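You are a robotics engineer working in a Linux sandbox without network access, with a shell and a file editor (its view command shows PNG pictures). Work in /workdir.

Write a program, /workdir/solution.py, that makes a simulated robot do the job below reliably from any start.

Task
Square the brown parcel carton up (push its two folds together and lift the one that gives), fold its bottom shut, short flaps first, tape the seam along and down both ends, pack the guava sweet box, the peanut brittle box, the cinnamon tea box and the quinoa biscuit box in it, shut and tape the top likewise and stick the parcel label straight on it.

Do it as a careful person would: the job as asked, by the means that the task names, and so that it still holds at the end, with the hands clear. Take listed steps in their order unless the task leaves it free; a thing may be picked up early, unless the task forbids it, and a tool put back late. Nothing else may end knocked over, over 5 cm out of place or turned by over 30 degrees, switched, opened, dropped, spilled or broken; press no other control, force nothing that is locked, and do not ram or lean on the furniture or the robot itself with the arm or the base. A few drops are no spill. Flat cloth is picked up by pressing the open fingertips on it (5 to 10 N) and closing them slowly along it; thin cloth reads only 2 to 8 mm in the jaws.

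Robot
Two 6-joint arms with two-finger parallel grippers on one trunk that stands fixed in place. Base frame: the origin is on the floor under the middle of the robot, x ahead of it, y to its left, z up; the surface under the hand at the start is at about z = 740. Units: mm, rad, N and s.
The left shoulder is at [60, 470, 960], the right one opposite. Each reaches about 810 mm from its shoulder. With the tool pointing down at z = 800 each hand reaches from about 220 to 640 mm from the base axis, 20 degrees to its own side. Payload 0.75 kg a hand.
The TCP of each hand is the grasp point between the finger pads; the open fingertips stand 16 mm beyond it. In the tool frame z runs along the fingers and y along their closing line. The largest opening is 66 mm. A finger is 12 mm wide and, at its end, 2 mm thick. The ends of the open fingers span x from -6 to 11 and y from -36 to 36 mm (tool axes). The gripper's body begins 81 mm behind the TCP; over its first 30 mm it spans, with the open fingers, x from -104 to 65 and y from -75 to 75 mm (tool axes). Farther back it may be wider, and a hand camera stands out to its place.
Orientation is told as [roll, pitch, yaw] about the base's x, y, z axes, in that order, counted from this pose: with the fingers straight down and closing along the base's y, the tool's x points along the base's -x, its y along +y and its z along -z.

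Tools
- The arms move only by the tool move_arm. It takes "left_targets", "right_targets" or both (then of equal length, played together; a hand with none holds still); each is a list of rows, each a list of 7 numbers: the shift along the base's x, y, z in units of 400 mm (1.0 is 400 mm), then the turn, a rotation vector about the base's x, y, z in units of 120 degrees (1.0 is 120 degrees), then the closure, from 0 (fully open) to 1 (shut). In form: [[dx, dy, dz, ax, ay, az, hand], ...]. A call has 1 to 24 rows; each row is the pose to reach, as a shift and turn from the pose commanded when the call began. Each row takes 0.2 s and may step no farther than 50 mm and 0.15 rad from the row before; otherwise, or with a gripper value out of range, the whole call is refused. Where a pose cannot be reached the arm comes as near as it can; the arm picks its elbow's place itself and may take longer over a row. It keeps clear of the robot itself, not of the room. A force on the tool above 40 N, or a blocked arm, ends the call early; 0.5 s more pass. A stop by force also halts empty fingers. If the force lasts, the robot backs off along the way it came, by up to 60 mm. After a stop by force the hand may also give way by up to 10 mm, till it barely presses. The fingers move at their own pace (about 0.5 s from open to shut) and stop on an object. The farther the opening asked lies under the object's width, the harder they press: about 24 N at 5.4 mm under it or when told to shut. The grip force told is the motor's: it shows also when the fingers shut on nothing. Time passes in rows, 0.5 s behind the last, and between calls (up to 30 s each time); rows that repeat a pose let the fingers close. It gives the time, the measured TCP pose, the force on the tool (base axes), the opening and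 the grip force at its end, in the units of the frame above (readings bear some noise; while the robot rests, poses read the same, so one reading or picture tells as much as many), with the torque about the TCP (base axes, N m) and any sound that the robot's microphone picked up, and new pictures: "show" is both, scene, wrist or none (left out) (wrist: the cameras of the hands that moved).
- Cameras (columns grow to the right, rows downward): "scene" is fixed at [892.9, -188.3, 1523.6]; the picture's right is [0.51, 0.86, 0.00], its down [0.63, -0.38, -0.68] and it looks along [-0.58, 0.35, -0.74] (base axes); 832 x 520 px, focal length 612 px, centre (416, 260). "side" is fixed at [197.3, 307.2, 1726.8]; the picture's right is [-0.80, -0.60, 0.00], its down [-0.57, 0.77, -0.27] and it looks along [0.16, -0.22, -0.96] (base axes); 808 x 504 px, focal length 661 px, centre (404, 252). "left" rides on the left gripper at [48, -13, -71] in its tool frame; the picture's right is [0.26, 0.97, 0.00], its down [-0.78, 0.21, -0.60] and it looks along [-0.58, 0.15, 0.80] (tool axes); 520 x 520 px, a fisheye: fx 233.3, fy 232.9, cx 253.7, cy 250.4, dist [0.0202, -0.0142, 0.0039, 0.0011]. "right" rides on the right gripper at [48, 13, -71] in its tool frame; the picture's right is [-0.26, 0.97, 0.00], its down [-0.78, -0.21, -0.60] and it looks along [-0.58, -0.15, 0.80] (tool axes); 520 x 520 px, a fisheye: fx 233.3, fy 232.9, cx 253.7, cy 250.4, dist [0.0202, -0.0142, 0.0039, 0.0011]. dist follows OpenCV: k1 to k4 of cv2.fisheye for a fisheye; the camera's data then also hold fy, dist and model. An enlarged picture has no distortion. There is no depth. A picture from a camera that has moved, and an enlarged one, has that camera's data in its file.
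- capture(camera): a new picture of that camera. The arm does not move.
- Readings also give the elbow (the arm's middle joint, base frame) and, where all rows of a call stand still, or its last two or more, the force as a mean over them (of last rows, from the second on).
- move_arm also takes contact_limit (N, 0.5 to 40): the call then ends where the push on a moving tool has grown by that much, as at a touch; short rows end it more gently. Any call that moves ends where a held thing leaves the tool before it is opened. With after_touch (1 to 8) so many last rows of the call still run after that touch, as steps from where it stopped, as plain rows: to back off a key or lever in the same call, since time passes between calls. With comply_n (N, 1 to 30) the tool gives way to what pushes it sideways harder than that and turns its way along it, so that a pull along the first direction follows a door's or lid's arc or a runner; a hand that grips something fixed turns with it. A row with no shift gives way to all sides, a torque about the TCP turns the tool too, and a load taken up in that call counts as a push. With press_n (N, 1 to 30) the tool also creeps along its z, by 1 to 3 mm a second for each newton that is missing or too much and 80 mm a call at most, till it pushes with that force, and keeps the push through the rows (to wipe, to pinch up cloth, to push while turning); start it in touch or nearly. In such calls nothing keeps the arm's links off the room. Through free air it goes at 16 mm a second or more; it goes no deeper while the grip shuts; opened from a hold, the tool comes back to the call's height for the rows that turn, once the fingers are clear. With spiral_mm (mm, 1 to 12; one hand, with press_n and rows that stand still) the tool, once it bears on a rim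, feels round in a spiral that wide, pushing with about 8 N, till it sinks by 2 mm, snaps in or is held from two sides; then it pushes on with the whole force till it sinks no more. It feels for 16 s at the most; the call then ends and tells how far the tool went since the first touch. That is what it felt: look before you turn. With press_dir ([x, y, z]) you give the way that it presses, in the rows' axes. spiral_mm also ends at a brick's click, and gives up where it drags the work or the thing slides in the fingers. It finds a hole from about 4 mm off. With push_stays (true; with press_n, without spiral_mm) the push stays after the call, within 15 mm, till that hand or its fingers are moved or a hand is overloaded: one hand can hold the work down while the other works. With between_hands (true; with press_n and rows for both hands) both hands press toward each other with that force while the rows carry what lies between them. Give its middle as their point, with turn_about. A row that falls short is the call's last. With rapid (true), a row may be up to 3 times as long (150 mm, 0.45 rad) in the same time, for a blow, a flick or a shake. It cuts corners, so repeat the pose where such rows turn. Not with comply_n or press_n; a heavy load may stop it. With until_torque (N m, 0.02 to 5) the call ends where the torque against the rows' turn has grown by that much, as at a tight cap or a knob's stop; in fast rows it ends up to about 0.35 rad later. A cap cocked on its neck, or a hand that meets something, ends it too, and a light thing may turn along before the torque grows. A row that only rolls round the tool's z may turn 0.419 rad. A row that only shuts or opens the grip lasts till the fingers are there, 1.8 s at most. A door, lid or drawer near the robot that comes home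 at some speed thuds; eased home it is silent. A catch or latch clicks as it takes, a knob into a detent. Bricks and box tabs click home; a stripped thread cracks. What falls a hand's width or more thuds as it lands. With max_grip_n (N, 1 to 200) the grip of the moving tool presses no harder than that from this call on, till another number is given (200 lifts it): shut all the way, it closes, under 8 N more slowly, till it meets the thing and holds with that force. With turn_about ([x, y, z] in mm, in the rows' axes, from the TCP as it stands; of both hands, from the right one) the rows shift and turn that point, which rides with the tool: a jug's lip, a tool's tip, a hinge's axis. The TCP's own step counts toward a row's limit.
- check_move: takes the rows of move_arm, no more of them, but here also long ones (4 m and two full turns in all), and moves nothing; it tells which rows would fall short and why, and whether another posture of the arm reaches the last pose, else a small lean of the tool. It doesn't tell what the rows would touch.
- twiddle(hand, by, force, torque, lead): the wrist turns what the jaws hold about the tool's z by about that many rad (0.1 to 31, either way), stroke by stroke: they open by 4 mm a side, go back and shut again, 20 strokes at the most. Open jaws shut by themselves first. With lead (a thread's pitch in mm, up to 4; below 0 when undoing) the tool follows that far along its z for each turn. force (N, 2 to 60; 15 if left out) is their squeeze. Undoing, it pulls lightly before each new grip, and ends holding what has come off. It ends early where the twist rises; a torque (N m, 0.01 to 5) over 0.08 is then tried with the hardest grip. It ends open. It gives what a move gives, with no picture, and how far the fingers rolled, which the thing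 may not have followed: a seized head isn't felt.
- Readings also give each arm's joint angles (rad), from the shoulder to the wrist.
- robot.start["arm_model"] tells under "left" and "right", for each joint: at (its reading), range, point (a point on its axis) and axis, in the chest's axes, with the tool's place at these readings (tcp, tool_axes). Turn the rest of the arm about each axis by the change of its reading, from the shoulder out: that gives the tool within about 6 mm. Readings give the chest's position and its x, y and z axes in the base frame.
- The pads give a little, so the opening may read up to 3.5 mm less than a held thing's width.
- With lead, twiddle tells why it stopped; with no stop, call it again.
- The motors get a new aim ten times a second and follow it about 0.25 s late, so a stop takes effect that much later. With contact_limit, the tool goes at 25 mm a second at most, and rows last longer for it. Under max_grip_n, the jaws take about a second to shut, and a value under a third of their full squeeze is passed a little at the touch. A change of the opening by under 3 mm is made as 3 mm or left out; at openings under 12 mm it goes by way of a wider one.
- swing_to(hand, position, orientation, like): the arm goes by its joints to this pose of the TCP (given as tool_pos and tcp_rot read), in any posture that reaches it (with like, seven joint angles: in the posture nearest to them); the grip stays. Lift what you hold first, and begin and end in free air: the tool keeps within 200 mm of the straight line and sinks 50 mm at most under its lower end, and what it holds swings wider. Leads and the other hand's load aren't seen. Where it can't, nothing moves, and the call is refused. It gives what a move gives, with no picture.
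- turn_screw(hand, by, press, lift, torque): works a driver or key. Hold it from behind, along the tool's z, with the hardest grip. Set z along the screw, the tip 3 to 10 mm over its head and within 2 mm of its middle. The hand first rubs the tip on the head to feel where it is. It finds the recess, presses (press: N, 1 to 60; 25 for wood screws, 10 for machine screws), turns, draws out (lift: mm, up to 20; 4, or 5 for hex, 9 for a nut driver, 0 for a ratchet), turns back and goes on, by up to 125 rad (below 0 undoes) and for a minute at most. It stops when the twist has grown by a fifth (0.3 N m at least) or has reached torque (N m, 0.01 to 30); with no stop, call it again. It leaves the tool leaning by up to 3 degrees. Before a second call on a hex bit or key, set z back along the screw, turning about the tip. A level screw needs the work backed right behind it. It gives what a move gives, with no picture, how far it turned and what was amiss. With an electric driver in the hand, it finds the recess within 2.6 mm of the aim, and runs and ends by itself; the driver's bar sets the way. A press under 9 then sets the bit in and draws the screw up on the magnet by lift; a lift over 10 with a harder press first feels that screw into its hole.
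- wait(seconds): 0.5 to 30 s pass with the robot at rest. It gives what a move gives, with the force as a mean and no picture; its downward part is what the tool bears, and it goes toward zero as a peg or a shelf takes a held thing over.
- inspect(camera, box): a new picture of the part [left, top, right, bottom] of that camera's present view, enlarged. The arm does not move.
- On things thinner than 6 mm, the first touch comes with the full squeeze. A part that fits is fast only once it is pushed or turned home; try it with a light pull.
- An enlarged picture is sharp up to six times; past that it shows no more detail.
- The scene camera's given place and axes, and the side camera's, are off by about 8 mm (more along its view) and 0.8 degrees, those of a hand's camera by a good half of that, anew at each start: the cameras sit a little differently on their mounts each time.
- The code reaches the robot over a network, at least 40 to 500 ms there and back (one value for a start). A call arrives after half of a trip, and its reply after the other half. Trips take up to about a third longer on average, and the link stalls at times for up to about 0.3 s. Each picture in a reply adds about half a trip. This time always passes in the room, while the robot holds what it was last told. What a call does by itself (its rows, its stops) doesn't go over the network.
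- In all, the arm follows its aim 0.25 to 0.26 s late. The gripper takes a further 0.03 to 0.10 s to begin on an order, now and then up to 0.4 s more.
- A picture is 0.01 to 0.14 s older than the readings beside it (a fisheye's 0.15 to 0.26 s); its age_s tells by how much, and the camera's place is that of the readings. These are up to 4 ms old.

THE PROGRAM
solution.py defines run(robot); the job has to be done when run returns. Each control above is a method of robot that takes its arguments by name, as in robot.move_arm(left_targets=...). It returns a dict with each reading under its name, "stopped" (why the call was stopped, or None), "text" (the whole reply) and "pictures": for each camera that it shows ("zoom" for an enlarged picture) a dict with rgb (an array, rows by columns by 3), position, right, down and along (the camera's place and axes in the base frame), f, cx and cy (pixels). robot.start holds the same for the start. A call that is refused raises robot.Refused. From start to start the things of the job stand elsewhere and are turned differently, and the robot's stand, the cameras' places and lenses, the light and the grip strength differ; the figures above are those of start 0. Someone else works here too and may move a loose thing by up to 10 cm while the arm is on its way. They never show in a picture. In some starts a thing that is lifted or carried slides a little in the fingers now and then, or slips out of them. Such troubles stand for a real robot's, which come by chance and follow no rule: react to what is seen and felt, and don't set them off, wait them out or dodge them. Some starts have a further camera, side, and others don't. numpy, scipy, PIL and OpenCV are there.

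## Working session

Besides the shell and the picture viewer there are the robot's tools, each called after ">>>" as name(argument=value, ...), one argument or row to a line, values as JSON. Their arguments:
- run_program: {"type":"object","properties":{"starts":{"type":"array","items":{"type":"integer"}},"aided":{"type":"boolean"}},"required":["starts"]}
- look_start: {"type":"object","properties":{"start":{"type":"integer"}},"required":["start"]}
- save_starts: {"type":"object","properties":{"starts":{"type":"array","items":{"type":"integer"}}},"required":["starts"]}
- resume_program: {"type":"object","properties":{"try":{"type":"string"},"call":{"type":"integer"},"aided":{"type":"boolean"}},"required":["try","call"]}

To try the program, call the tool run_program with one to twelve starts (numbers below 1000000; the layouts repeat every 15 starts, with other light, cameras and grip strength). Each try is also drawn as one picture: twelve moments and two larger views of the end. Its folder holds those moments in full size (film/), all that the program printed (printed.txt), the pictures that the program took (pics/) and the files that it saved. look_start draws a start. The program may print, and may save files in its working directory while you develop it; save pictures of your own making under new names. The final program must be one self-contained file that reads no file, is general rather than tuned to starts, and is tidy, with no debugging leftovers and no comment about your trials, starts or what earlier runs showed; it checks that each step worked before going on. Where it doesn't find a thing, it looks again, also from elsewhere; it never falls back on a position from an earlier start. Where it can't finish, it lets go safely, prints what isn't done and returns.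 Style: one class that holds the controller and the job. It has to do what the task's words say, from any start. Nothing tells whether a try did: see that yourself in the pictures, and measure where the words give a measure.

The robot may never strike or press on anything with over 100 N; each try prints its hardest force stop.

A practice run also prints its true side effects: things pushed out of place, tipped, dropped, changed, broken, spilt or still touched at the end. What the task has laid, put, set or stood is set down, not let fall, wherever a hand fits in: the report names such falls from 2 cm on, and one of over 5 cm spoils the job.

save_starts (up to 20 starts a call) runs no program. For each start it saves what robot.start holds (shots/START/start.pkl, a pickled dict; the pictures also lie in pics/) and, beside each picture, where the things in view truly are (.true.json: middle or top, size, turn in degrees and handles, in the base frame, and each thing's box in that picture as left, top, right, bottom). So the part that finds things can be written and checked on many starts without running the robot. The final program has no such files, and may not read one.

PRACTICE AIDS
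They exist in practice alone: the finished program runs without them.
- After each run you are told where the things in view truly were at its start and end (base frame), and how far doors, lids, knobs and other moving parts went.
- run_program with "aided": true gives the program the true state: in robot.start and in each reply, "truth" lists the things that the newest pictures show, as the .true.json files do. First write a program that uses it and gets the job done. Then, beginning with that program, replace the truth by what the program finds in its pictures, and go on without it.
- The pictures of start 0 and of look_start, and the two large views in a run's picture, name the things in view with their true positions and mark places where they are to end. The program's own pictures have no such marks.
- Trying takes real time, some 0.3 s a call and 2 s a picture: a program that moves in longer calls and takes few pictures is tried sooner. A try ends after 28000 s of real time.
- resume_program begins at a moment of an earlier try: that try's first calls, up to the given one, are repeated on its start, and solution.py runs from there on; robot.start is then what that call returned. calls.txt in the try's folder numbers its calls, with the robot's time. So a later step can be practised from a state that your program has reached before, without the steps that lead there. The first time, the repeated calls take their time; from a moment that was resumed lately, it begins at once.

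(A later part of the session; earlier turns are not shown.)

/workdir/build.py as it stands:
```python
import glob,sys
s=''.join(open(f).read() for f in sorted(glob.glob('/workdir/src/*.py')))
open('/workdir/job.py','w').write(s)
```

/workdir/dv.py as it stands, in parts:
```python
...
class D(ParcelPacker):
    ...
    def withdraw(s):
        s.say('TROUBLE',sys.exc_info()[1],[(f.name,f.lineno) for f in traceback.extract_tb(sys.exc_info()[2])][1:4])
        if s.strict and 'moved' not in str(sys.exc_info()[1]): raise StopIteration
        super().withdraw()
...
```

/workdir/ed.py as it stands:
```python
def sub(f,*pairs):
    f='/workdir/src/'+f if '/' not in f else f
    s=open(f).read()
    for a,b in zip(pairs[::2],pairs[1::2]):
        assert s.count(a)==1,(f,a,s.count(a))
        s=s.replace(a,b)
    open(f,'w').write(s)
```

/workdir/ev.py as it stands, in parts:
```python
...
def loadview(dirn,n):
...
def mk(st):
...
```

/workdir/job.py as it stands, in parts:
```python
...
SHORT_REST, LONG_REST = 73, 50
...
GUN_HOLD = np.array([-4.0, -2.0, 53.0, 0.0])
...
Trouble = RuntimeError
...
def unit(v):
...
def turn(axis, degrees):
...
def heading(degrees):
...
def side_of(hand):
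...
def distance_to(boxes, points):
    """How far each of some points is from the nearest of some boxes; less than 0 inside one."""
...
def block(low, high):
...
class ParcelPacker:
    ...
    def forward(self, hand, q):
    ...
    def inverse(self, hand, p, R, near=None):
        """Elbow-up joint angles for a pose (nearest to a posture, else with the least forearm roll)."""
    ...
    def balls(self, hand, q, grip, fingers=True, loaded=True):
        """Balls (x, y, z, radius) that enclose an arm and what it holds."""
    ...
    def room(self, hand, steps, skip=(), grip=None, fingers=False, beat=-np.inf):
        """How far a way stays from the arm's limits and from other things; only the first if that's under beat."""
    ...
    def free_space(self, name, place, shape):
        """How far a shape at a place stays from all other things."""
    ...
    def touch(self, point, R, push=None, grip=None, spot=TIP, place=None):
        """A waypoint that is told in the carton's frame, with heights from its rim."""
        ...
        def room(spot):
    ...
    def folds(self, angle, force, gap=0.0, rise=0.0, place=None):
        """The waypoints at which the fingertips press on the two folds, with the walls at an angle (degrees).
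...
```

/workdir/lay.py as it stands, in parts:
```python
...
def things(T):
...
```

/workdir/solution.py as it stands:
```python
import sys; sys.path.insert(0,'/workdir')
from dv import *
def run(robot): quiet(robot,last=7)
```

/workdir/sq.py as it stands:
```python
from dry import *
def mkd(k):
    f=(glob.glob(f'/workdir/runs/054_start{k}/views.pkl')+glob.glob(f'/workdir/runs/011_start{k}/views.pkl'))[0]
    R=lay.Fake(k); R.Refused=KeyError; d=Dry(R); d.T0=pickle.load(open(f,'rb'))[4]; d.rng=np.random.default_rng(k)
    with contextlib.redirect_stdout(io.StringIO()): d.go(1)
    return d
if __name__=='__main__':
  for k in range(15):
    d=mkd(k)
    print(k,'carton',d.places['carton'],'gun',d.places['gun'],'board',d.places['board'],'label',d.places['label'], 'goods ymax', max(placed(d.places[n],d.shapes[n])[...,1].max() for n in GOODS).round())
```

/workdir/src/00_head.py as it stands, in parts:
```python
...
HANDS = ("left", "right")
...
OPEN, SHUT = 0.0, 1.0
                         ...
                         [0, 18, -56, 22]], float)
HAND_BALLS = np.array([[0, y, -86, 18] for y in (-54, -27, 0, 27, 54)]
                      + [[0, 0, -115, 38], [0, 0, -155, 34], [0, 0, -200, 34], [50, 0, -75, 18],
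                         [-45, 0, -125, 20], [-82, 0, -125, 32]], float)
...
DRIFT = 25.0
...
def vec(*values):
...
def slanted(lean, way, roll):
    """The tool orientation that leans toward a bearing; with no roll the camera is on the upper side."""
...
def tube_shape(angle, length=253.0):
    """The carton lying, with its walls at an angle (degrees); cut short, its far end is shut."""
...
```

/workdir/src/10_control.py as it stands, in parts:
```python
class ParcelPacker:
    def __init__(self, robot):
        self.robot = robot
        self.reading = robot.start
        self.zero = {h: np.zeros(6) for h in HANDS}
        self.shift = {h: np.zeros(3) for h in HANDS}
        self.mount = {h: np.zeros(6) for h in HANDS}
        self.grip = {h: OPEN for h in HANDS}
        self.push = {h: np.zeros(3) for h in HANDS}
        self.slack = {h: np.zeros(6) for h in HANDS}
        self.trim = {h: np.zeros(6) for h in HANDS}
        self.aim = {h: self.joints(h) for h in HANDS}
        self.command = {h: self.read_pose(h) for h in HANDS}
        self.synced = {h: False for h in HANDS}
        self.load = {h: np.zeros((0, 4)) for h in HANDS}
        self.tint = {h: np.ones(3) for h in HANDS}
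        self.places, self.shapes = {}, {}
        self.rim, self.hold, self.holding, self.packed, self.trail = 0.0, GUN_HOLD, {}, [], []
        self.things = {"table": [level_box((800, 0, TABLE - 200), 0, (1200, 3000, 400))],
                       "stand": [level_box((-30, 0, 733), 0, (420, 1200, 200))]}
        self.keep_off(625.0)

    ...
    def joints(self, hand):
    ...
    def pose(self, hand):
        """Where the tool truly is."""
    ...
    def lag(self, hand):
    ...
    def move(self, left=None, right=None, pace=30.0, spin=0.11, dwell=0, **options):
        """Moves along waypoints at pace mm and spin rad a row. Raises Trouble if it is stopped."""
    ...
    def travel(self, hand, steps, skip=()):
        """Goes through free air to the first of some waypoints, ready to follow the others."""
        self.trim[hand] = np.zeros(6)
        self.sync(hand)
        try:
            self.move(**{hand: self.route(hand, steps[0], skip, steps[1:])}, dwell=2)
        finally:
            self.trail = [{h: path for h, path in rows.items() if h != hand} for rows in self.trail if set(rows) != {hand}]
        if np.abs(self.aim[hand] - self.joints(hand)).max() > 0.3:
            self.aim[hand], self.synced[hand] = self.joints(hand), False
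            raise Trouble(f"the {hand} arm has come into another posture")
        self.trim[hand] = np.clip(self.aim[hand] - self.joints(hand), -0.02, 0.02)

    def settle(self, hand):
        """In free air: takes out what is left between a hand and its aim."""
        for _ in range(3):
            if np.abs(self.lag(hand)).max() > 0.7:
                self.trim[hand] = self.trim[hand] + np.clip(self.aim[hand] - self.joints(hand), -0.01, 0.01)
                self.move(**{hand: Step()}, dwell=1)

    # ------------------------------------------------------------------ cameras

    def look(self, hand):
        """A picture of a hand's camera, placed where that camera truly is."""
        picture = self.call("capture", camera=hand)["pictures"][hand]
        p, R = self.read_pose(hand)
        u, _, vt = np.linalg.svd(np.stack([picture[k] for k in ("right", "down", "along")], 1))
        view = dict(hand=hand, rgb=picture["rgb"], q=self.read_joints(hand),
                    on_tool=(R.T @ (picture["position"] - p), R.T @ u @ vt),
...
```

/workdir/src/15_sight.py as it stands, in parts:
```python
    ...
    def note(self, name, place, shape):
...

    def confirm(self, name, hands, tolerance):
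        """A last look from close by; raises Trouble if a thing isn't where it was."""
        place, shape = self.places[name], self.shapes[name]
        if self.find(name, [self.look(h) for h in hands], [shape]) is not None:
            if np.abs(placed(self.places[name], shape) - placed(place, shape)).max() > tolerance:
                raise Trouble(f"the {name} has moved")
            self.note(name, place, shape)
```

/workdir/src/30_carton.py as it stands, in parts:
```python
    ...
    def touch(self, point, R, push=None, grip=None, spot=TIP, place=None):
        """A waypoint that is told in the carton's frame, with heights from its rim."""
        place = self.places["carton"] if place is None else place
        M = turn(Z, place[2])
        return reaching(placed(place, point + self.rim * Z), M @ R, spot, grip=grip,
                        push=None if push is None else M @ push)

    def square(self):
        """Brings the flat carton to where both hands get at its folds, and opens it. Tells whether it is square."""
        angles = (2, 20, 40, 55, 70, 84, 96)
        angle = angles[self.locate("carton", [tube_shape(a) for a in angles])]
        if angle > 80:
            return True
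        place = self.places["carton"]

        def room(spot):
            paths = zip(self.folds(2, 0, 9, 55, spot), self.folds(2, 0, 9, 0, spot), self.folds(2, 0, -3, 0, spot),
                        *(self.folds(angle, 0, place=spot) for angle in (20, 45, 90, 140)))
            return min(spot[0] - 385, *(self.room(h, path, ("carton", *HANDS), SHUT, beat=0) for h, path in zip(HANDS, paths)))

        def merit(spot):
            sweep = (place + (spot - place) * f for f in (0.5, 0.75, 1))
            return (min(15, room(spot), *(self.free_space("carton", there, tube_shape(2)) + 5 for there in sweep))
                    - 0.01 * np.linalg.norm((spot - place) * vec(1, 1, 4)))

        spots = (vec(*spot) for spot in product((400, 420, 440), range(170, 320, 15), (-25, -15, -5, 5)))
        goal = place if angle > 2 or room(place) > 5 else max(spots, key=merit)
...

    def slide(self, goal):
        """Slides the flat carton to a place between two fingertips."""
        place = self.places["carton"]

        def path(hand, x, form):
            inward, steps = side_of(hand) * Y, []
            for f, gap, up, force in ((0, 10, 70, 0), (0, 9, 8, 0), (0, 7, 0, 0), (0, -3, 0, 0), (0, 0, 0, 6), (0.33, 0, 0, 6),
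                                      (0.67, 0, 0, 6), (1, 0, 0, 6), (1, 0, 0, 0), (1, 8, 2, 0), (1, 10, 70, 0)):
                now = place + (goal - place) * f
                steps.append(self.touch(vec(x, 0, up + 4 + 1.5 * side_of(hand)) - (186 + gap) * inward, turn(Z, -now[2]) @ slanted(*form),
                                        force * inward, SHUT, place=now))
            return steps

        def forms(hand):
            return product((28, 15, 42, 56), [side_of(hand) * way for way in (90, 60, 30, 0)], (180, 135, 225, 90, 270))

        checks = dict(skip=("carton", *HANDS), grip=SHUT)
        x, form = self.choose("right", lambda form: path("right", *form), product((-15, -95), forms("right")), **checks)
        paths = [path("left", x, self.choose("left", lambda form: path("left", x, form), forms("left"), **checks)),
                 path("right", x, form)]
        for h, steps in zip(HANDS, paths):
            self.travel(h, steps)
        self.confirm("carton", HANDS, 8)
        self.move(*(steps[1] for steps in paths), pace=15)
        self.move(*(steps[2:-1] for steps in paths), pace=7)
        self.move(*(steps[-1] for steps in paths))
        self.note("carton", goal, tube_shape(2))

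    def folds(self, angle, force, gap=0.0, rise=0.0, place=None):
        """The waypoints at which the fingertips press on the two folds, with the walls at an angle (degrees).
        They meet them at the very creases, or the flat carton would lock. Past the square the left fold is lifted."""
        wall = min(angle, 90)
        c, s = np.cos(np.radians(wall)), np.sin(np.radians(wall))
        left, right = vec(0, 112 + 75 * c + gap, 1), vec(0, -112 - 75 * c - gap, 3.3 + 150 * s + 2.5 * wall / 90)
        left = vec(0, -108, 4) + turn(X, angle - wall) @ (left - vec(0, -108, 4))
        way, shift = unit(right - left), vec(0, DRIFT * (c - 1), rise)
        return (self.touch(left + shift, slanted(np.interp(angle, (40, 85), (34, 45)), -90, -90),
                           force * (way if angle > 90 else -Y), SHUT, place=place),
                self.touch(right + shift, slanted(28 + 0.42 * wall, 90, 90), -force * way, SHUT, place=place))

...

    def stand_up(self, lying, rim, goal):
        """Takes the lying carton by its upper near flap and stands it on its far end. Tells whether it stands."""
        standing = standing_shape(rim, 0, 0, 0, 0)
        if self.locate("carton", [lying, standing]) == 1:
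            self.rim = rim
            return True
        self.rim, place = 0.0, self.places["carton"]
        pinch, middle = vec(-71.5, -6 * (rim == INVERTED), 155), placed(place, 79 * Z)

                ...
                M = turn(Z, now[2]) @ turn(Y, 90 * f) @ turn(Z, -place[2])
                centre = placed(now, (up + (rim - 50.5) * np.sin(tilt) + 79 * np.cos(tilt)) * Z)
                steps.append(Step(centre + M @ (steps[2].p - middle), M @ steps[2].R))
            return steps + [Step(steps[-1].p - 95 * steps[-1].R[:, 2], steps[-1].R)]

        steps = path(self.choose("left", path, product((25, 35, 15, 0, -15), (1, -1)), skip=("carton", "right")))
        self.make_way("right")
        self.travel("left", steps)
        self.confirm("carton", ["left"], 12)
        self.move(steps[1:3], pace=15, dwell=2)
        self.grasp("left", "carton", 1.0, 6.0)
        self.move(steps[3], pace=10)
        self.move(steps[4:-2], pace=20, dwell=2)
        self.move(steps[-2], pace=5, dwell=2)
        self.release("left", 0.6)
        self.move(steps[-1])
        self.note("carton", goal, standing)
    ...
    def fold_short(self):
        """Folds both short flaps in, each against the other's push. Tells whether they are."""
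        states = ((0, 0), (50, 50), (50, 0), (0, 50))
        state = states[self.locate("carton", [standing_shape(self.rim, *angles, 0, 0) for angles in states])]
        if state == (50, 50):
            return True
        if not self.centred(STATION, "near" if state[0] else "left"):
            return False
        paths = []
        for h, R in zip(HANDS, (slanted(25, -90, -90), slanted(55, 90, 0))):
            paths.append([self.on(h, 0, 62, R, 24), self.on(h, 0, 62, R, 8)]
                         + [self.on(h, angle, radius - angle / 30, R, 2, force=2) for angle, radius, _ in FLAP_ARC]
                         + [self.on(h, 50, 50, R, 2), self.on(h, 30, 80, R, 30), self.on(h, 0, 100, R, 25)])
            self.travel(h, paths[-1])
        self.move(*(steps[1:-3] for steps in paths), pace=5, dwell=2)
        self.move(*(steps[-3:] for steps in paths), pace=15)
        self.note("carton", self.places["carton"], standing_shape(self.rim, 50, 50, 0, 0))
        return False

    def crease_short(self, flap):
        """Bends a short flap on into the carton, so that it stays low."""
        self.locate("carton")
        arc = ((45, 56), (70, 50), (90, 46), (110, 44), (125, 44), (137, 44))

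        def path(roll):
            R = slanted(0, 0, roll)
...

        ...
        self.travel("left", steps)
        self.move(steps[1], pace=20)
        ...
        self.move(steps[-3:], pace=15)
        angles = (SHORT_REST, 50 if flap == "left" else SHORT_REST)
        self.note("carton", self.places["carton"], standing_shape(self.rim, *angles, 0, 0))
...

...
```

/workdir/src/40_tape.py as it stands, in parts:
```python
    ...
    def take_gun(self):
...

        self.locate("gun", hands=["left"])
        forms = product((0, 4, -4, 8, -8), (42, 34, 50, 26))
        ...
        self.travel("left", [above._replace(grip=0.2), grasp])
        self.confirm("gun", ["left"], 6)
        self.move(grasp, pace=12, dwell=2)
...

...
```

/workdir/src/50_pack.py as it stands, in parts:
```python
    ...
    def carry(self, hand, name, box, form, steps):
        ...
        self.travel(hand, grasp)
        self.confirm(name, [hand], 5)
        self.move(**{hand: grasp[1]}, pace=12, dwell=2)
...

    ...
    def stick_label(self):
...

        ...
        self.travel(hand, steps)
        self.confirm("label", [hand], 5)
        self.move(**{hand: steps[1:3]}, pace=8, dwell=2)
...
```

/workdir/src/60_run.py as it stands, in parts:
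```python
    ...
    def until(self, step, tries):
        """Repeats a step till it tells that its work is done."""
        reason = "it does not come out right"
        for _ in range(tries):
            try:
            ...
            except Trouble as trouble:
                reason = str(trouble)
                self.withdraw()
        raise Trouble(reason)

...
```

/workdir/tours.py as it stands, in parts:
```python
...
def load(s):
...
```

View /tmp/a.png

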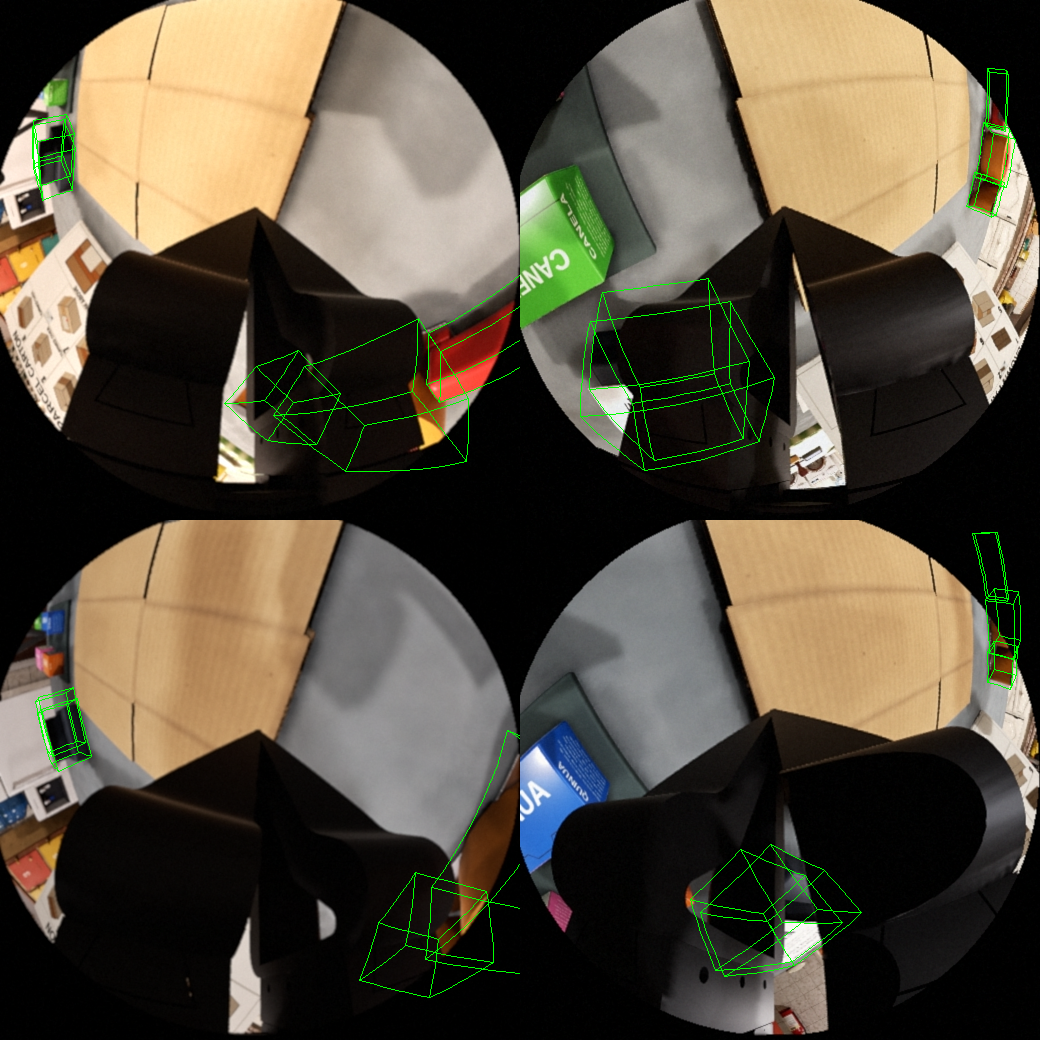

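```bash
cd /workdir && python3 - <<'EOF'
from ev import *
for dn,n,h,name,z in(('runs/056_start11',111,'right','label',(5.1,0,14.6+8)),('runs/056_start5',66,'left','gun',(5,3,6.8))):
    v,st,T=loadview(dn,n); d=mk(st)
    s=d.folds(2,0,7)[h=='right']; q=d.inverse(h,s.p+turn(Z,d.places['carton'][2])@vec(*z),s.R,d.aim[h])
    B=d.balls(h,q,1); g=distance_to(d.things[name],B[:,:3])-B[:,3]; p,R=d.forward(h,q)
    for i in np.argsort(g)[:4]: print(h,name,(B[i,:3]-p)@R,B[i,3],g[i].round(1),B[i,:3])
    print(d.places[name],[(k,t['centre'],t.get('size')) for k,t in T.items() if 'label' in k or 'gun' in k])
    for b in d.things[name]:
        print(((block(-b.half,b.half)[[4,5]][:,::6].reshape(-1,3)@b.axes.T+b.centre)-p)@R)
EOF
python3 -c "
import json
for t in json.load(open('/workdir/start0/pics/000_scene.true.json')) if False else []: print(t)
"; ls shots | head -3; python3 - <<'EOF'
import json,glob
seen=set()
for f in glob.glob('/workdir/shots/*/pics/*.true.json')[:60]:
    J=json.load(open(f)); J=J if isinstance(J,list) else J.get('things',J)
    for t in J:
        if t['name'] not in seen and 'carton' not in t['name']: seen.add(t['name']); print({k:v for k,v in t.items() if k!='box'})
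EOF
```

```text
right label [ -0. -54. -86.] 18.0 9.0 [454.4 -28.4 834.5]
right label [ -0. -18. -56.] 22.0 17.5 [450.4  17.4 825.6]
right label [ -0. -27. -86.] 18.0 25.3 [452.3  -4.9 847.5]
right label [  1. -14. -33.] 16.0 29.1 [448.1  31.9 807.4]
[534.  -30.8 -19.9] [('parcel label', [533.0, -31.0, 815.0], [76.0, 114.0, 0.0]), ('red tape gun', [458.0, 601.0, 769.0], [307.0, 125.0, 58.0]), ('label feeder', [557.0, -40.0, 777.0], [110.0, 118.0, 75.0])]
[[ -11.4 -116.9  -12.8]
 [ -43.4  -56.5   20.5]
 [-146.8  -98.5   -2.6]
 [-114.8 -158.9  -35.9]
 [-146.8  -62.3  -68.3]
 [-114.8 -122.7 -101.6]
 [ -11.4  -80.7  -78.5]
 [ -43.4  -20.3  -45.2]]
[[ -26.  -139.2  -25.1]
 [ -72.3  -51.8   23.1]
 [-179.4  -95.3   -0.9]
 [-133.1 -182.7  -49. ]
 [-179.4  -59.1  -66.6]
 [-133.1 -146.5 -114.7]
 [ -26.  -103.1  -90.8]
 [ -72.3  -15.7  -42.6]]
left gun [ -0.  54. -86.] 18.0 4.9 [482.9 601.6 802.2]
left gun [  0.  27. -86.] 18.0 29.9 [478.3 579.7 817.3]
left gun [   0.   -0. -115.] 38.0 38.7 [477.  573.6 856.4]
left gun [ 50.   0. -75.] 18.0 43.7 [423.4 562.1 823.2]
[358.2 638.    5.6] [('parcel label', [544.0, 32.0, 815.0], [76.0, 114.0, 0.0]), ('red tape gun', [442.0, 661.0, 769.0], [307.0, 125.0, 58.0])]
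[[187.4  72.5 -23.5]
 [193.7  89.1 -34.7]
 [ 71.7 121.2 -56.3]
 [ 65.4 104.6 -45.1]
 [ 71.7  96.9 -92.4]
 [ 65.4  80.3 -81.2]
 [187.4  48.1 -59.5]
 [193.7  64.7 -70.7]]
[[  60.7   92.3  -36.9]
 [  93.4  177.7  -94.4]
 [ -17.2  206.8 -114.1]
 [ -49.9  121.5  -56.5]
 [ -17.2  174.4 -162.2]
 [ -49.9   89.  -104.6]
 [  60.7   59.9  -85. ]
 [  93.4  145.2 -142.5]]
[[ -46.1  103.9  -44.7]
 [ -26.4  155.3  -79.3]
 [ -96.   173.6  -91.7]
 [-115.7  122.3  -57.1]
 [ -96.   141.2 -139.8]
 [-115.7   89.8 -105.1]
 [ -46.1   71.5  -92.8]
 [ -26.4  122.9 -127.4]]
0
1
10
{'name': 'guava sweet box', 'centre': [401.0, -147.0, 768.0], 'size': [80.0, 50.0, 38.0], 'yaw': -88.0, 'tilt': 0, 'foot_top_z': [749.0, 787.0]}
{'name': 'peanut brittle box', 'centre': [405.0, -259.0, 766.0], 'size': [75.0, 45.0, 35.0], 'yaw': -88.0, 'tilt': 0, 'foot_top_z': [749.0, 784.0]}
{'name': 'cinnamon tea box', 'centre': [487.0, -143.0, 769.0], 'size': [70.0, 50.0, 40.0], 'yaw': -88.0, 'tilt': 0, 'foot_top_z': [749.0, 789.0]}
{'name': 'quinoa biscuit box', 'centre': [491.0, -255.0, 767.0], 'size': [80.0, 45.0, 36.0], 'yaw': -88.0, 'tilt': 0, 'foot_top_z': [749.0, 785.0]}
{'name': 'parcel label', 'centre': [618.0, -75.0, 815.0], 'size': [76.0, 114.0, 0.0], 'yaw': -117.0, 'tilt': 0, 'foot_top_z': [814.0, 816.0]}
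{'name': 'goods board', 'centre': [446.0, -201.0, 744.0], 'size': [220.0, 170.0, 9.0], 'yaw': -88.0, 'tilt': 0, 'foot_top_z': [740.0, 749.0]}
{'name': 'label feeder', 'centre': [569.0, 38.0, 777.0], 'size': [110.0, 118.0, 75.0], 'yaw': -77.0, 'tilt': 0, 'foot_top_z': [740.0, 815.0]}
{'name': 'red tape gun', 'centre': [465.0, 584.0, 769.0], 'size': [307.0, 125.0, 58.0], 'yaw': 3.0, 'tilt': 0, 'foot_top_z': [740.0, 798.0], 'handles': [[373.0, 562.0, 769.0]]}
```

```bash
cd /workdir && python3 - <<'EOF'
from ed import sub
sub('00_head.py','''HAND_BALLS = np.array([[0, y, -86, 18] for y in (-54, -27, 0, 27, 54)]
''','''HAND_BALLS = np.array([[x, y, -87, 21] for x in (-7, 7) for y in (-58, -29, 29, 58)]
''')
EOF
python3 build.py; cat > sq2.py <<'EOF'
from sq import *
def folds(d,angle,gap,rise,place,var):
    wall=min(angle,90); c,s=np.cos(np.radians(wall)),np.sin(np.radians(wall))
    left,right=vec(0,112+75*c+gap,1),vec(0,-112-75*c-gap,3.3+150*s+2.5*wall/90)
    left=vec(0,-108,4)+turn(X,angle-wall)@(left-vec(0,-108,4)); shift=vec(0,DRIFT*(c-1),rise)
    R={'y':slanted(28+.42*wall,90,90),'-x':slanted(27+.25*wall,90,180),'+x':slanted(20+.3*wall,90,0)}[var]
    return d.touch(left+shift,slanted(np.interp(angle,(40,85),(34,45)),-90,-90),place=place),d.touch(right+shift,R,place=place)
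def one(k):
    d=mkd(k); out=f'{k:2d} '
    for var in('y','-x','+x'):
        best=(-99,)
        for spot in product((390,410,430,450),range(170,330,15),(-45,-35,-25,-15,-5,5)):
            spot=vec(*spot); f=d.free_space('carton',spot,tube_shape(2))
            if f+5<best[0]: continue
            P=list(zip(folds(d,2,7,55,spot,var),folds(d,2,7,0,spot,var),folds(d,2,0,0,spot,var),*(folds(d,a,0,0,spot,var) for a in(20,45,90,140))))
            r=d.room('right',P[1],('carton',*HANDS),SHUT,beat=best[0])
            if r<best[0]: continue
            l=d.room('left',P[0],('carton',*HANDS),SHUT,beat=best[0])
            best=max(best,(min(l,r,f+5),spot.tolist(),round(l),round(r),round(f)))
        out+=f'| {var} {best[0]:.0f} {best[1:]} '
    return out
if __name__=='__main__': print('\n'.join(Pool(2).map(one,range(15))))
EOF
time OMP_NUM_THREADS=1 python3 sq2.py
```

```text
multiprocessing.pool.RemoteTraceback: 
"""
Traceback (most recent call last):
  File "/workdir/sq2.py", line 19, in one
    best=max(best,(min(l,r,f+5),spot.tolist(),round(l),round(r),round(f)))
                                              ~~~~~^^^
OverflowError: cannot convert float infinity to integer
"""

The above exception was the direct cause of the following exception:

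Traceback (most recent call last):
  File "/workdir/sq2.py", line 22, in <module>
    if __name__=='__main__': print('\n'.join(Pool(2).map(one,range(15))))
                                             ~~~~~~~~~~~^^^^^^^^^^^^^^^
OverflowError: cannot convert float infinity to integer

real	0m21.056s
user	0m36.072s
sys	0m0.230s
```

```bash
cd /workdir && sed -i 's/round(l),round(r),round(f)/round(max(l,-99)),round(max(r,-99)),round(f)/' sq2.py && time OMP_NUM_THREADS=1 python3 sq2.py
```

```text
 0 | y 9 ([410.0, 245.0, -35.0], 9, 17, 18) | -x 12 ([390.0, 230.0, -25.0], 12, 16, 14) | +x 12 ([390.0, 230.0, 5.0], 12, 15, 18) 
 1 | y 1 ([390.0, 275.0, -15.0], 1, 2, 25) | -x 11 ([390.0, 275.0, -25.0], 11, 28, 7) | +x 7 ([430.0, 275.0, -15.0], 7, 11, 12) 
 2 | y -6 ([430.0, 230.0, -15.0], -4, -6, 0) | -x 2 ([390.0, 230.0, -25.0], 2, 16, 0) | +x 3 ([410.0, 230.0, 5.0], 3, 5, 22) 
 3 | y 12 ([450.0, 230.0, -15.0], 12, 29, 36) | -x 12 ([450.0, 200.0, -15.0], 12, 29, 36) | +x 12 ([450.0, 200.0, -15.0], 12, 32, 36) 
 4 | y 3 ([390.0, 305.0, -35.0], 5, 17, -2) | -x 9 ([410.0, 275.0, -25.0], 9, 26, 9) | +x 11 ([410.0, 260.0, -5.0], 11, 11, 18) 
 5 | y 7 ([410.0, 290.0, -5.0], 9, 7, 9) | -x 12 ([390.0, 290.0, -25.0], 12, 29, 16) | +x 12 ([390.0, 290.0, -15.0], 12, 26, 25) 
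 6 | y 12 ([430.0, 200.0, -5.0], 12, 15, 25) | -x 12 ([410.0, 215.0, -15.0], 12, 37, 27) | +x 12 ([410.0, 215.0, -15.0], 12, 38, 27) 
 7 | y 12 ([430.0, 200.0, -5.0], 12, 14, 15) | -x 12 ([390.0, 200.0, -5.0], 12, 16, 21) | +x 12 ([390.0, 200.0, -15.0], 12, 34, 23) 
 8 | y 12 ([430.0, 185.0, -15.0], 12, 16, 13) | -x 12 ([430.0, 230.0, -35.0], 12, 32, 24) | +x 12 ([430.0, 230.0, -35.0], 12, 23, 24) 
 9 | y 5 ([390.0, 185.0, -15.0], 5, 5, 5) | -x 6 ([390.0, 200.0, 5.0], 6, 10, 33) | +x 9 ([430.0, 185.0, 5.0], 12, 9, 18) 
10 | y 12 ([410.0, 245.0, -35.0], 12, 17, 16) | -x 12 ([450.0, 260.0, -25.0], 12, 37, 26) | +x 12 ([410.0, 245.0, -35.0], 12, 17, 16) 
11 | y 3 ([390.0, 245.0, -5.0], 3, 4, 24) | -x 6 ([390.0, 230.0, -5.0], 12, 6, 9) | +x 12 ([390.0, 230.0, -15.0], 12, 17, 16) 
12 | y 12 ([410.0, 245.0, -35.0], 12, 17, 18) | -x 12 ([430.0, 245.0, -25.0], 12, 29, 20) | +x 12 ([430.0, 215.0, -5.0], 12, 17, 12) 
13 | y 12 ([430.0, 170.0, -15.0], 12, 28, 38) | -x 12 ([430.0, 170.0, -15.0], 12, 37, 38) | +x 12 ([430.0, 170.0, -15.0], 12, 35, 38) 
14 | y 12 ([450.0, 200.0, 5.0], 12, 19, 29) | -x 11 ([390.0, 215.0, -25.0], 11, 12, 16) | +x 12 ([410.0, 185.0, -15.0], 12, 18, 10) 
real	0m36.527s
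user	1m11.340s
sys	0m0.240s
```

```bash
cd /workdir && cat > sq2.py <<'EOF'
from sq import *
def folds(d,angle,gap,rise,place,var,sk):
    wall=min(angle,90); c,s=np.cos(np.radians(wall)),np.sin(np.radians(wall))
    left,right=vec(0,112+75*c+gap,1),vec(0,-112-75*c-gap,3.3+150*s+2.5*wall/90)
    left=vec(0,-108,4)+turn(X,angle-wall)@(left-vec(0,-108,4)); shift=vec(0,DRIFT*(c-1),rise)
    sk=sk*np.interp(angle,(30,80),(1,0))
    R={'y':slanted(28+.42*wall,90+sk,90),'-x':slanted(27+.25*wall,90+sk,180),'+x':slanted(20+.3*wall,90+sk,0)}[var]
    return d.touch(left+shift,slanted(np.interp(angle,(40,85),(32,45)),-90+sk,-90),place=place),d.touch(right+shift,R,place=place)
def one(k):
    d=mkd(k); out=f'{k:2d} '
    for var in('y','+x'):
        best=(-30,)
        for spot in product((390,410,430,450),range(170,330,15),(-35,-25,-15,-5,5)):
            spot=vec(*spot); f=d.free_space('carton',spot,tube_shape(2))
            if f+5<best[0]: continue
            P={sk:list(zip(folds(d,2,7,55,spot,var,sk),folds(d,2,7,0,spot,var,sk),folds(d,2,0,0,spot,var,sk),*(folds(d,a,0,0,spot,var,sk) for a in(20,45,90,140)))) for sk in(0,-30,30)}
            r,a=max((d.room('right',P[sk][1],('carton','table',*HANDS),SHUT,beat=best[0]),sk) for sk in P)
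            if r<best[0]: continue
            l,b=max((d.room('left',P[sk][0],('carton','table',*HANDS),SHUT,beat=best[0]),sk) for sk in P)
            best=max(best,(min(l,r,f+5),spot.tolist(),round(max(l,-99)),b,round(max(r,-99)),a,round(f)))
        out+=f'| {var} {best[0]:.0f} {best[1:]} '
    return out
if __name__=='__main__': print('\n'.join(Pool(2).map(one,range(15))))
EOF
time OMP_NUM_THREADS=1 python3 sq2.py
```

```text
 0 | y 17 ([410.0, 260.0, -35.0], 17, -30, 18, 0, 18) | +x 21 ([430.0, 230.0, -25.0], 23, -30, 21, 30, 16) 
 1 | y 10 ([390.0, 275.0, -25.0], 13, 30, 10, -30, 7) | +x 18 ([410.0, 290.0, -15.0], 20, -30, 18, 0, 37) 
 2 | y 11 ([390.0, 245.0, -25.0], 11, -30, 13, -30, 15) | +x 12 ([390.0, 230.0, -15.0], 13, -30, 12, 0, 11) 
 3 | y 40 ([390.0, 230.0, -15.0], 40, -30, 40, 30, 39) | +x 40 ([450.0, 215.0, -15.0], 40, 30, 40, 0, 36) 
 4 | y 13 ([410.0, 275.0, -35.0], 13, 30, 17, 0, 10) | +x 20 ([430.0, 275.0, -15.0], 20, -30, 23, 0, 26) 
 5 | y 10 ([390.0, 275.0, -25.0], 40, 30, 10, -30, 13) | +x 26 ([390.0, 290.0, -15.0], 38, -30, 26, 0, 25) 
 6 | y 38 ([390.0, 215.0, -15.0], 40, -30, 38, 30, 39) | +x 38 ([390.0, 215.0, -15.0], 40, -30, 38, 30, 39) 
 7 | y 25 ([410.0, 215.0, 5.0], 34, 30, 25, -30, 49) | +x 28 ([390.0, 200.0, -15.0], 37, -30, 36, 30, 23) 
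 8 | y 25 ([410.0, 200.0, -15.0], 25, -30, 31, 0, 24) | +x 28 ([430.0, 215.0, -25.0], 32, -30, 28, 30, 27) 
 9 | y 11 ([390.0, 200.0, -25.0], 11, -30, 21, -30, 8) | +x 23 ([390.0, 215.0, 5.0], 23, 30, 25, 0, 47) 
10 | y 24 ([410.0, 245.0, -15.0], 36, -30, 24, 0, 21) | +x 28 ([390.0, 245.0, -15.0], 35, -30, 35, 0, 23) 
11 | y 13 ([390.0, 290.0, 5.0], 16, 30, 13, -30, 40) | +x 27 ([390.0, 245.0, -5.0], 33, 30, 27, 0, 24) 
12 | y 21 ([390.0, 245.0, -15.0], 21, -30, 21, 0, 30) | +x 32 ([450.0, 245.0, -15.0], 34, -30, 32, 0, 27) 
13 | y 40 ([450.0, 215.0, -5.0], 40, 30, 40, 0, 65) | +x 40 ([450.0, 215.0, -15.0], 40, 30, 40, 0, 40) 
14 | y 19 ([450.0, 200.0, 5.0], 36, 30, 19, 0, 29) | +x 34 ([390.0, 215.0, -15.0], 34, -30, 36, 30, 29) 
real	0m37.743s
user	1m10.369s
sys	0m0.253s
```

```bash
cd /workdir/runs && grep -E "stand_up|fold_short|crease|grasp|release" 056_start8/moves.txt | sed 's/  */ /g; s/\[ /[/g' | cut -c1-210; ls 022* 023* 024* 025* | head -30; grep -n "crease\|over" 025*/solution.py | head
```

```text
77 stand_up 1022 | l [-71.8 -4.8 152.9] lag [-0.3 1.2 -2. ] F [-1.7 2.4 3.8] w 65.6 
78 grasp 1452 | l [-71.5 -5.9 154.2] lag [-0. 0.1 -0.8] F [-2.1 1.5 3.6] w 2.6 
79 stand_up 1024 | l [-71. -2.9 174.5] lag [0.5 2.9 -5.3] F [1.1 -2.2 -7.2] w 2.6 
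80 stand_up 1025 | l [-29.3 37.2 258.3] lag [-4. 1.7 -6.3] F [-4.5 3.9 -1.9] w 2.6 
81 stand_up 1025 | l [35.3 92.6 210.6] lag [-3.4 -1.6 -5.4] F [-8. 1.9 -2.7] w 2.6 
82 stand_up 1026 | l [38.1 91.5 197.7] lag [-0.9 -2.4 0.7] F [5.9 -0. 12.9] w 2.6 
83 release 1460 | l [38.3 91.4 197.6] lag [-0.6 -2.6 0.6] F [3.8 -0.7 1.5] w 26.2 
84 stand_up 1028 | l [35.9 116.8 282.8] lag [-2.2 -1.9 -5.9] F [-1.1 0.7 -3.4] w 26.2 
96 fold_short 1111 | l [1.6 95.1 52.4] lag [1.3 8.1 4.6] F [5.4 4.6 4.1] w 0.0 | r [4.7 -89. 48.3] lag [4.6 -2.1 0.4] F [-3.2 -11.9 1.9] w 0.0 
97 fold_short 1111 | l [1.8 62. 4.1] lag [1.7 -3.8 3.6] F [2.3 -1.9 6.3] w 0.0 | r [2.8 -66. 6.8] lag [2.7 -0.1 6.1] F [0.1 -0.4 7.4] w 0.0 
98 fold_short 1112 | l [1.3 139.3 98.4] lag [1.3 0.2 2. ] F [-5.5 -1.7 -2.3] w 0.0 | r [-0.7 -138.4 96.3] lag [-0.7 0.5 -0.3] F [3.3 9.6 0.2] w 0.0 
109 crease_short 1129 | l [-0.5 79.5 42.7] lag [-0.6 -0. -0.5] F [1.1 -0.4 2.6] w 0.0 
110 crease_short 1130 | l [9.9 66.4 -18.7] lag [9.1 -13.9 15.6] F [2.3 -5.5 24.7] w 0.0 
111 crease_short 1132 | l [-1.1 68.1 98.6] lag [-1.2 0.2 0.1] F [-0.3 0.3 -3.3] w 0.0 
117 crease_short 1129 | l [0.3 79.4 43.3] lag [0.3 -0. 0.1] F [1.7 -0.1 3. ] w 0.0 
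118 crease_short 1130 | l [8.9 67.5 -18.2] lag [8.1 -12.8 16.1] F [0.6 -5.3 23.2] w 0.0 
119 crease_short 1132 | l [-1.5 67.1 99.9] lag [-1.5 -0.8 1.4] F [-0.7 0.3 -3.2] w 0.0 
125 crease_short 1129 | l [-1.3 79.4 44.1] lag [-1.4 -0.1 0.9] F [1.1 -0.4 3.3] w 0.0 
126 crease_short 1130 | l [8.3 67.4 -18.2] lag [7.5 -13. 16.1] F [0.1 -3.3 22.2] w 0.0 
127 crease_short 1132 | l [-3.3 67.1 99.2] lag [-3.3 -0.8 0.6] F [1.6 0.3 -2.8] w 0.0 
022_start11:
a0.ck
a0_scene.png
a10_scene.png
a20_scene.png
a35_scene.png
a50_scene.png
a70_scene.png
a90.ck
a90_scene.png
calls.txt
film
film.png
moves.pkl
pics
printed.txt
rel.ck
rel_scene.png
solution.py

023_start11:
a0_scene.png
a10_scene.png
a20_scene.png
a35_scene.png
a50_scene.png
a70_scene.png
a90.ck
a90_scene.png
calls.txt
```

```bash
cd /workdir/runs && cat 024*/solution.py | head -60; cat 024*/printed.txt | cut -c1-200 | head -50
```

```text
import sys; sys.path.insert(0,'/workdir')
from dv import *
def run(robot):
    d=D(robot,ck='023_start11/short'); k='right'
    R=d.aimed('left')[1]
    def ang(tag): d.call('capture',camera='left'); d.rep(tag,['left']); print('     ',d.T['c right bottom flap']['now'])
    for tag,wait,F,n in (('hold25',25,3,1),('thrice',0,3,3),('hard',0,12,1),('hold60',60,6,1)):
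        O,F_,th=truth_frame(d,['left']); r=Rim(O,F_)
        for i in range(n):
            d.move([at(r.on(k,74,46,12),R)]+[at(r.on(k,p,44,2),R,push=-3*Z) for p in(90,110,125,137)]+[Step(push=-F*Z)],pace=8,dwell=2)
            for w in range(0,wait,30): d.call('wait',seconds=min(30,wait))
            if i==n-1: ang(tag+' in')
            d.move([at(r.on(k,p,44,2),R,push=0*Z) for p in (115,90)]+[at(r.on(k,70,44,25),R)],pace=15,dwell=1)
        ang(tag+' out')
    d.call('wait',seconds=20); ang('later')
    d.ck('end')
   frame [428.7 200.  866.2] a 92.7 h [  -0.    -0.1 -100. ] wall 87.9 n 10 res 1.8
hold25 in #133 t=209/38 |l [450.9 123.7 916.4] e=[16.9  6.7 17.9] er=[-1.  -2.9  2.2] F=[-1.   5.1 19.6] w=0.0
      112.9
hold25 out #135 t=212/41 |l [434.7 119.5 964.4] e=[ 0.8  1.2 -3.3] er=[ 0.5  0.1 -0.2] F=[-6.   6.3 -2.7] w=0.0
      73.9
   frame [427.7 198.5 866.2] a 94.2 h [  -0.    -0.1 -100. ] wall 87.5 n 10 res 1.8
thrice in #142 t=228/61 |l [436.9 118.3 894.3] e=[ 1.7  2.6 -4.2] er=[0.5 0.2 0.1] F=[-3.7  5.3  0.7] w=0.0
      129.4
thrice out #144 t=231/65 |l [435.2 117.7 964.2] e=[ 0.2  0.7 -3.6] er=[ 0.3 -0.  -0.1] F=[-6.8  6.5 -2.1] w=0.0
      76.9
   frame [433.5 175.  866.2] a 96.4 h [   0.    -0.1 -100. ] wall 87.4 n 10 res 1.5
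hard in #147 t=236/72 |l [461.2 100.5 915.9] e=[17.2  8.2 17.5] er=[-0.8 -3.   2.6] F=[-5.1  7.8 22.7] w=0.0
      113.6
hard out #149 t=239/75 |l [444.   94.4 964.6] e=[ 0.2  0.7 -3.2] er=[ 0.4  0.2 -0.2] F=[-7.6  7.4 -3.2] w=0.0
      76.9
   frame [431.5 172.3 866.2] a 98.5 h [   0.1   -0.1 -100. ] wall 87.4 n 10 res 1.5
hold60 in #154 t=304/155 |l [462.7  96.5 916.4] e=[17.7  6.5 18. ] er=[-0.8 -3.   2.3] F=[-1.   4.6 21.1] w=0.0
      113.5
hold60 out #156 t=307/158 |l [445.4  91.9 963.9] e=[ 0.7  0.6 -3.9] er=[ 0.4 -0.  -0.1] F=[-7.3  7.4 -2.4] w=0.0
      76.9
later #158 t=328/173 |l [445.9  91.  963.8] e=[ 1.2 -0.3 -4. ] er=[ 0.3 -0.1 -0.1] F=[-2.6  1.7 -0.6] w=0.0
      76.9
CK end call 158
```

```bash
cd /workdir && python3 - <<'EOF'
from ed import sub
import re
s=open('src/30_carton.py').read()
a=s.index('        place = self.places["carton"]\n\n        def room(spot):'); b=s.index('    def slide(self, goal):')
s=s[:a]+'''        place = self.places["carton"]

        def room(hand, spot, beat=-np.inf):
            poses = [(angle, 0, 7, 55), (angle, 0, 7), *((more, 0) for more in (angle, 20, 45, 90, 140) if more >= angle)]
            return max((self.room(hand, [self.at_fold(hand, skew, spot, *pose) for pose in poses],
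                                  ("carton", "table", *HANDS), SHUT, beat=beat) - abs(skew) / 30, skew) for skew in (0, -30, 30))

        rooms, skews = zip(*(room(h, place) for h in HANDS))
        best = min(*rooms, place[0] - 375) + 3, None
        if angle == 2 and best[0] < 9:
            spots = np.array(list(product((395, 410, 430, 450), range(170, 320, 15), (-35, -25, -15, -5, 5))), float)
            for spot in spots[np.argsort(np.linalg.norm((spots - place) * vec(1, 1, 4), axis=1))]:
                sweep = (place + (spot - place) * f for f in (0.5, 0.75, 1))
                score = min(18, *(self.free_space("carton", there, tube_shape(2)) + 5 for there in sweep))
                for h in HANDS:
                    score = min(score, room(h, spot, best[0])[0]) if score > best[0] else score
                best = max(best, (score, spot), key=lambda pair: pair[0])
        if best[1] is None:
            self.push_folds(angle, skews)
        else:
            self.slide(best[1])
        return False

'''+s[b:]
a=s.index('    def folds(self, angle'); b=s.index('    def stand_up(')
s=s[:a]+'''    def at_fold(self, hand, skew, place, angle, force, gap=0.0, rise=0.0):
        """The waypoint at which a hand's fingertips press on its fold, with the walls at an angle (degrees).
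        They meet it at the very crease, or the flat carton would lock. Past the square the left fold is lifted."""
        wall, skew = min(angle, 90), skew * np.interp(angle, (30, 80), (1, 0))
        c, s = np.cos(np.radians(wall)), np.sin(np.radians(wall))
        gap += abs(skew) / 20
        left, right = vec(0, 112 + 75 * c + gap, 0.5), vec(0, -112 - 75 * c - gap, 3.8 + 150 * s + 2 * wall / 90)
        left = vec(0, -108, 4) + turn(X, angle - wall) @ (left - vec(0, -108, 4))
        way, shift = unit(right - left), vec(0, DRIFT * (c - 1), rise)
        if hand == "left":
            R = slanted(np.interp(angle, (40, 85), (32, 45)), skew - 90, -90)
            return self.touch(left + shift, R, force * (way if angle > 90 else -Y), SHUT, place=place)
        shift[2] += (0, 1.5, -1.5)[self.mishaps % 3]
        return self.touch(right + shift, slanted(28 + 0.42 * wall, skew + 90, 90), -force * way, SHUT, place=place)

    def push_folds(self, start, skews):
        """Pushes the two folds together, lifts the right one, and bends on so far that the walls spring back square."""
        place = self.places["carton"] - 6 * heading(self.places["carton"][2] + 90)

        def way(hand, *poses):
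            return [self.at_fold(hand, skews[hand == "right"], place, max(angle, start), *more) for angle, *more in poses]

        def both(*poses, **options):
            self.move(*(way(h, *poses) for h in HANDS), **options)

        for h, gap in zip(HANDS, (13, 0)):
            self.travel(h, way(h, (2, 0, gap, 55), (2, 0), (90, 0), (140, 0)))
        self.confirm("carton", HANDS)
        self.settle("right", *way("right", (2, 0, 0, 20), (2, 0)))
        self.move(way("left", (2, 0, 13, 8)), pace=15)
        self.move(way("left", (2, 0, 12), (2, 0, -3)), pace=3, dwell=2)
        if start < 30:
            both((2, 8), (6, 12), (11, 16), pace=3, dwell=4)
        both((20, 12), (30, 9), (45, 6), pace=7, dwell=1)
        if abs((self.lag("left") - self.lag("right")) @ unit(self.pose("left")[0] - self.pose("right")[0]) - 1) > 12:
            raise Trouble("the folds do not give")
        both((55, 4), (65, 3), (75, 3), (90, 3), *((angle, 6) for angle in (100, 110, 120, 130, 140)), pace=7, dwell=2)
        both((130, 5), (120, 4), (110, 3), (100, 3), (90, 2), pace=7, dwell=1)
        both((90, 0, 25), (90, 0, 35, 50), pace=10)
        self.note("carton", place - DRIFT * heading(place[2] + 90), tube_shape(84))

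'''+s[b:]
a=s.index('        arc = ((45, 56), (70, 50)'); b=s.index('        angles = (SHORT_REST, 50 if')
s=s[:a]+'''        spot, R = vec(35, -80 * side_of(flap), 0), slanted(18, 0, 180)
        above, near, down = (self.touch(spot + up * Z, R, -force * Z, SHUT) for up, force in ((105, 0), (45, 0), (-37, 5)))
        self.travel("left", [above, down])
        self.move(near, pace=20)
        self.move(down, pace=7, dwell=2)
        short = self.lag("left")[2]
        self.move([near, above], pace=15)
'''+s[b:]
s=s.replace('self.confirm("carton", HANDS, 8)','self.confirm("carton", HANDS)').replace('self.confirm("carton", ["left"], 12)','self.confirm("carton", ["left"])')
s=s.replace('R, 2, force=2) for angle','R, 2, force=2 + angle / 45) for angle')
open('src/30_carton.py','w').write(s)
sub('40_tape.py','["left"], 6)','["left"])')
sub('50_pack.py','self.confirm(name, [hand], 5)','self.confirm(name, [hand])','self.confirm("label", [hand], 5)','self.confirm("label", [hand])')
sub('15_sight.py','def confirm(self, name, hands, tolerance):','def confirm(self, name, hands):',
'.max() > tolerance:','.max() > 4 + 0.07 * np.abs(shape).max():')
s=open('src/10_control.py').read()
a=s.index('    def settle(self, hand):'); b=s.index('    # ------------------------------------------------------------------ cameras')
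s=s[:a]+'''    def settle(self, hand, before, step):
        """In free air: comes from one waypoint to another again and again, till the hand arrives where it is sent."""
        for _ in range(5):
            self.move(**{hand: [before, step]}, pace=8, dwell=2)
            if np.abs(self.lag(hand) * vec(0.5, 0.5, 1)).max() < 0.8:
                return
            if self.lag(hand)[2] > 9:
                raise Trouble(f"the {hand} hand has come down on something")
            self.trim[hand] = self.trim[hand] + self.aim[hand] - self.joints(hand)

'''+s[b:]
s=s.replace('''self.rim, self.hold, self.holding, self.packed, self.trail = 0.0, GUN_HOLD, {}, [], []''','''self.rim, self.hold, self.holding, self.packed, self.trail, self.mishaps = 0.0, GUN_HOLD, {}, [], [], 0''')
open('src/10_control.py','w').write(s)
sub('60_run.py','''        reason = "it does not come out right"
''','''        reason, self.mishaps = "it does not come out right", 0
''','''                reason = str(trouble)
''','''                reason, self.mishaps = str(trouble), self.mishaps + 1
''')
sub('/workdir/dv.py','''        finally:
            with open('moves.txt','a') as f:
                M=''','''        finally:
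            with open('jl.pkl','ab') as f:
                for h in rows: pickle.dump((s.ncall,h,s.aim[h],s.slack[h],s.push[h],s.trim[h],s.joints(h),len(s.load[h]),sys._getframe(2).f_code.co_name,np.array([r[0] for r in rows[h]])),f)
            with open('moves.txt','a') as f:
                M=''', "if s.strict and 'moved' not in str(sys.exc_info()[1])","if s.strict and not any(k in str(sys.exc_info()[1]) for k in('moved','not give'))")
EOF
time bash dryall.sh
```

```text
0    3 TROUBLE the right hand has no room for its next move [('square', 937), ('slide', 957), ('choose', 578)]
5    3 TROUBLE the right hand has no room for its next move [('square', 937), ('slide', 957), ('choose', 578)]
 0:1 1:20 2:20 3:20 4:20 5:1 6:20 7:20 8:20 9:20 10:20 11:20 12:20 13:20 14:20
background left push_folds 997  min 5 in  2
background left push_folds 998  min 6 in  2
background left put_back 1470  min -37 in  9
background left take_gun 1217  min -37 in  9
background left travel 616  min -37 in  2 9
guava sweet box right slide min 4 in  1 4
label right carry 1330  min 2 in  2
label right grasp 19  min 8 in  2
peanut brittle box right both min 7 in  9 14
peanut brittle box right settle min 7 in  9 14
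reach left carry 1336  min 8 in  9
reach left stand_up 1039  min 6 in  7 14
reach left travel 616  min 8 in  9
reach right travel 616  min 3 in  4 12
stand left stand_up 1033  min 5 in  1 2 3 4 6 7 8 9 10 11 12 13 14
stand left travel 616  min 5 in  1 2 3 4 6 7 8 9 10 11 12 13 14
real	1m42.729s
user	3m11.963s
sys	0m0.443s
```

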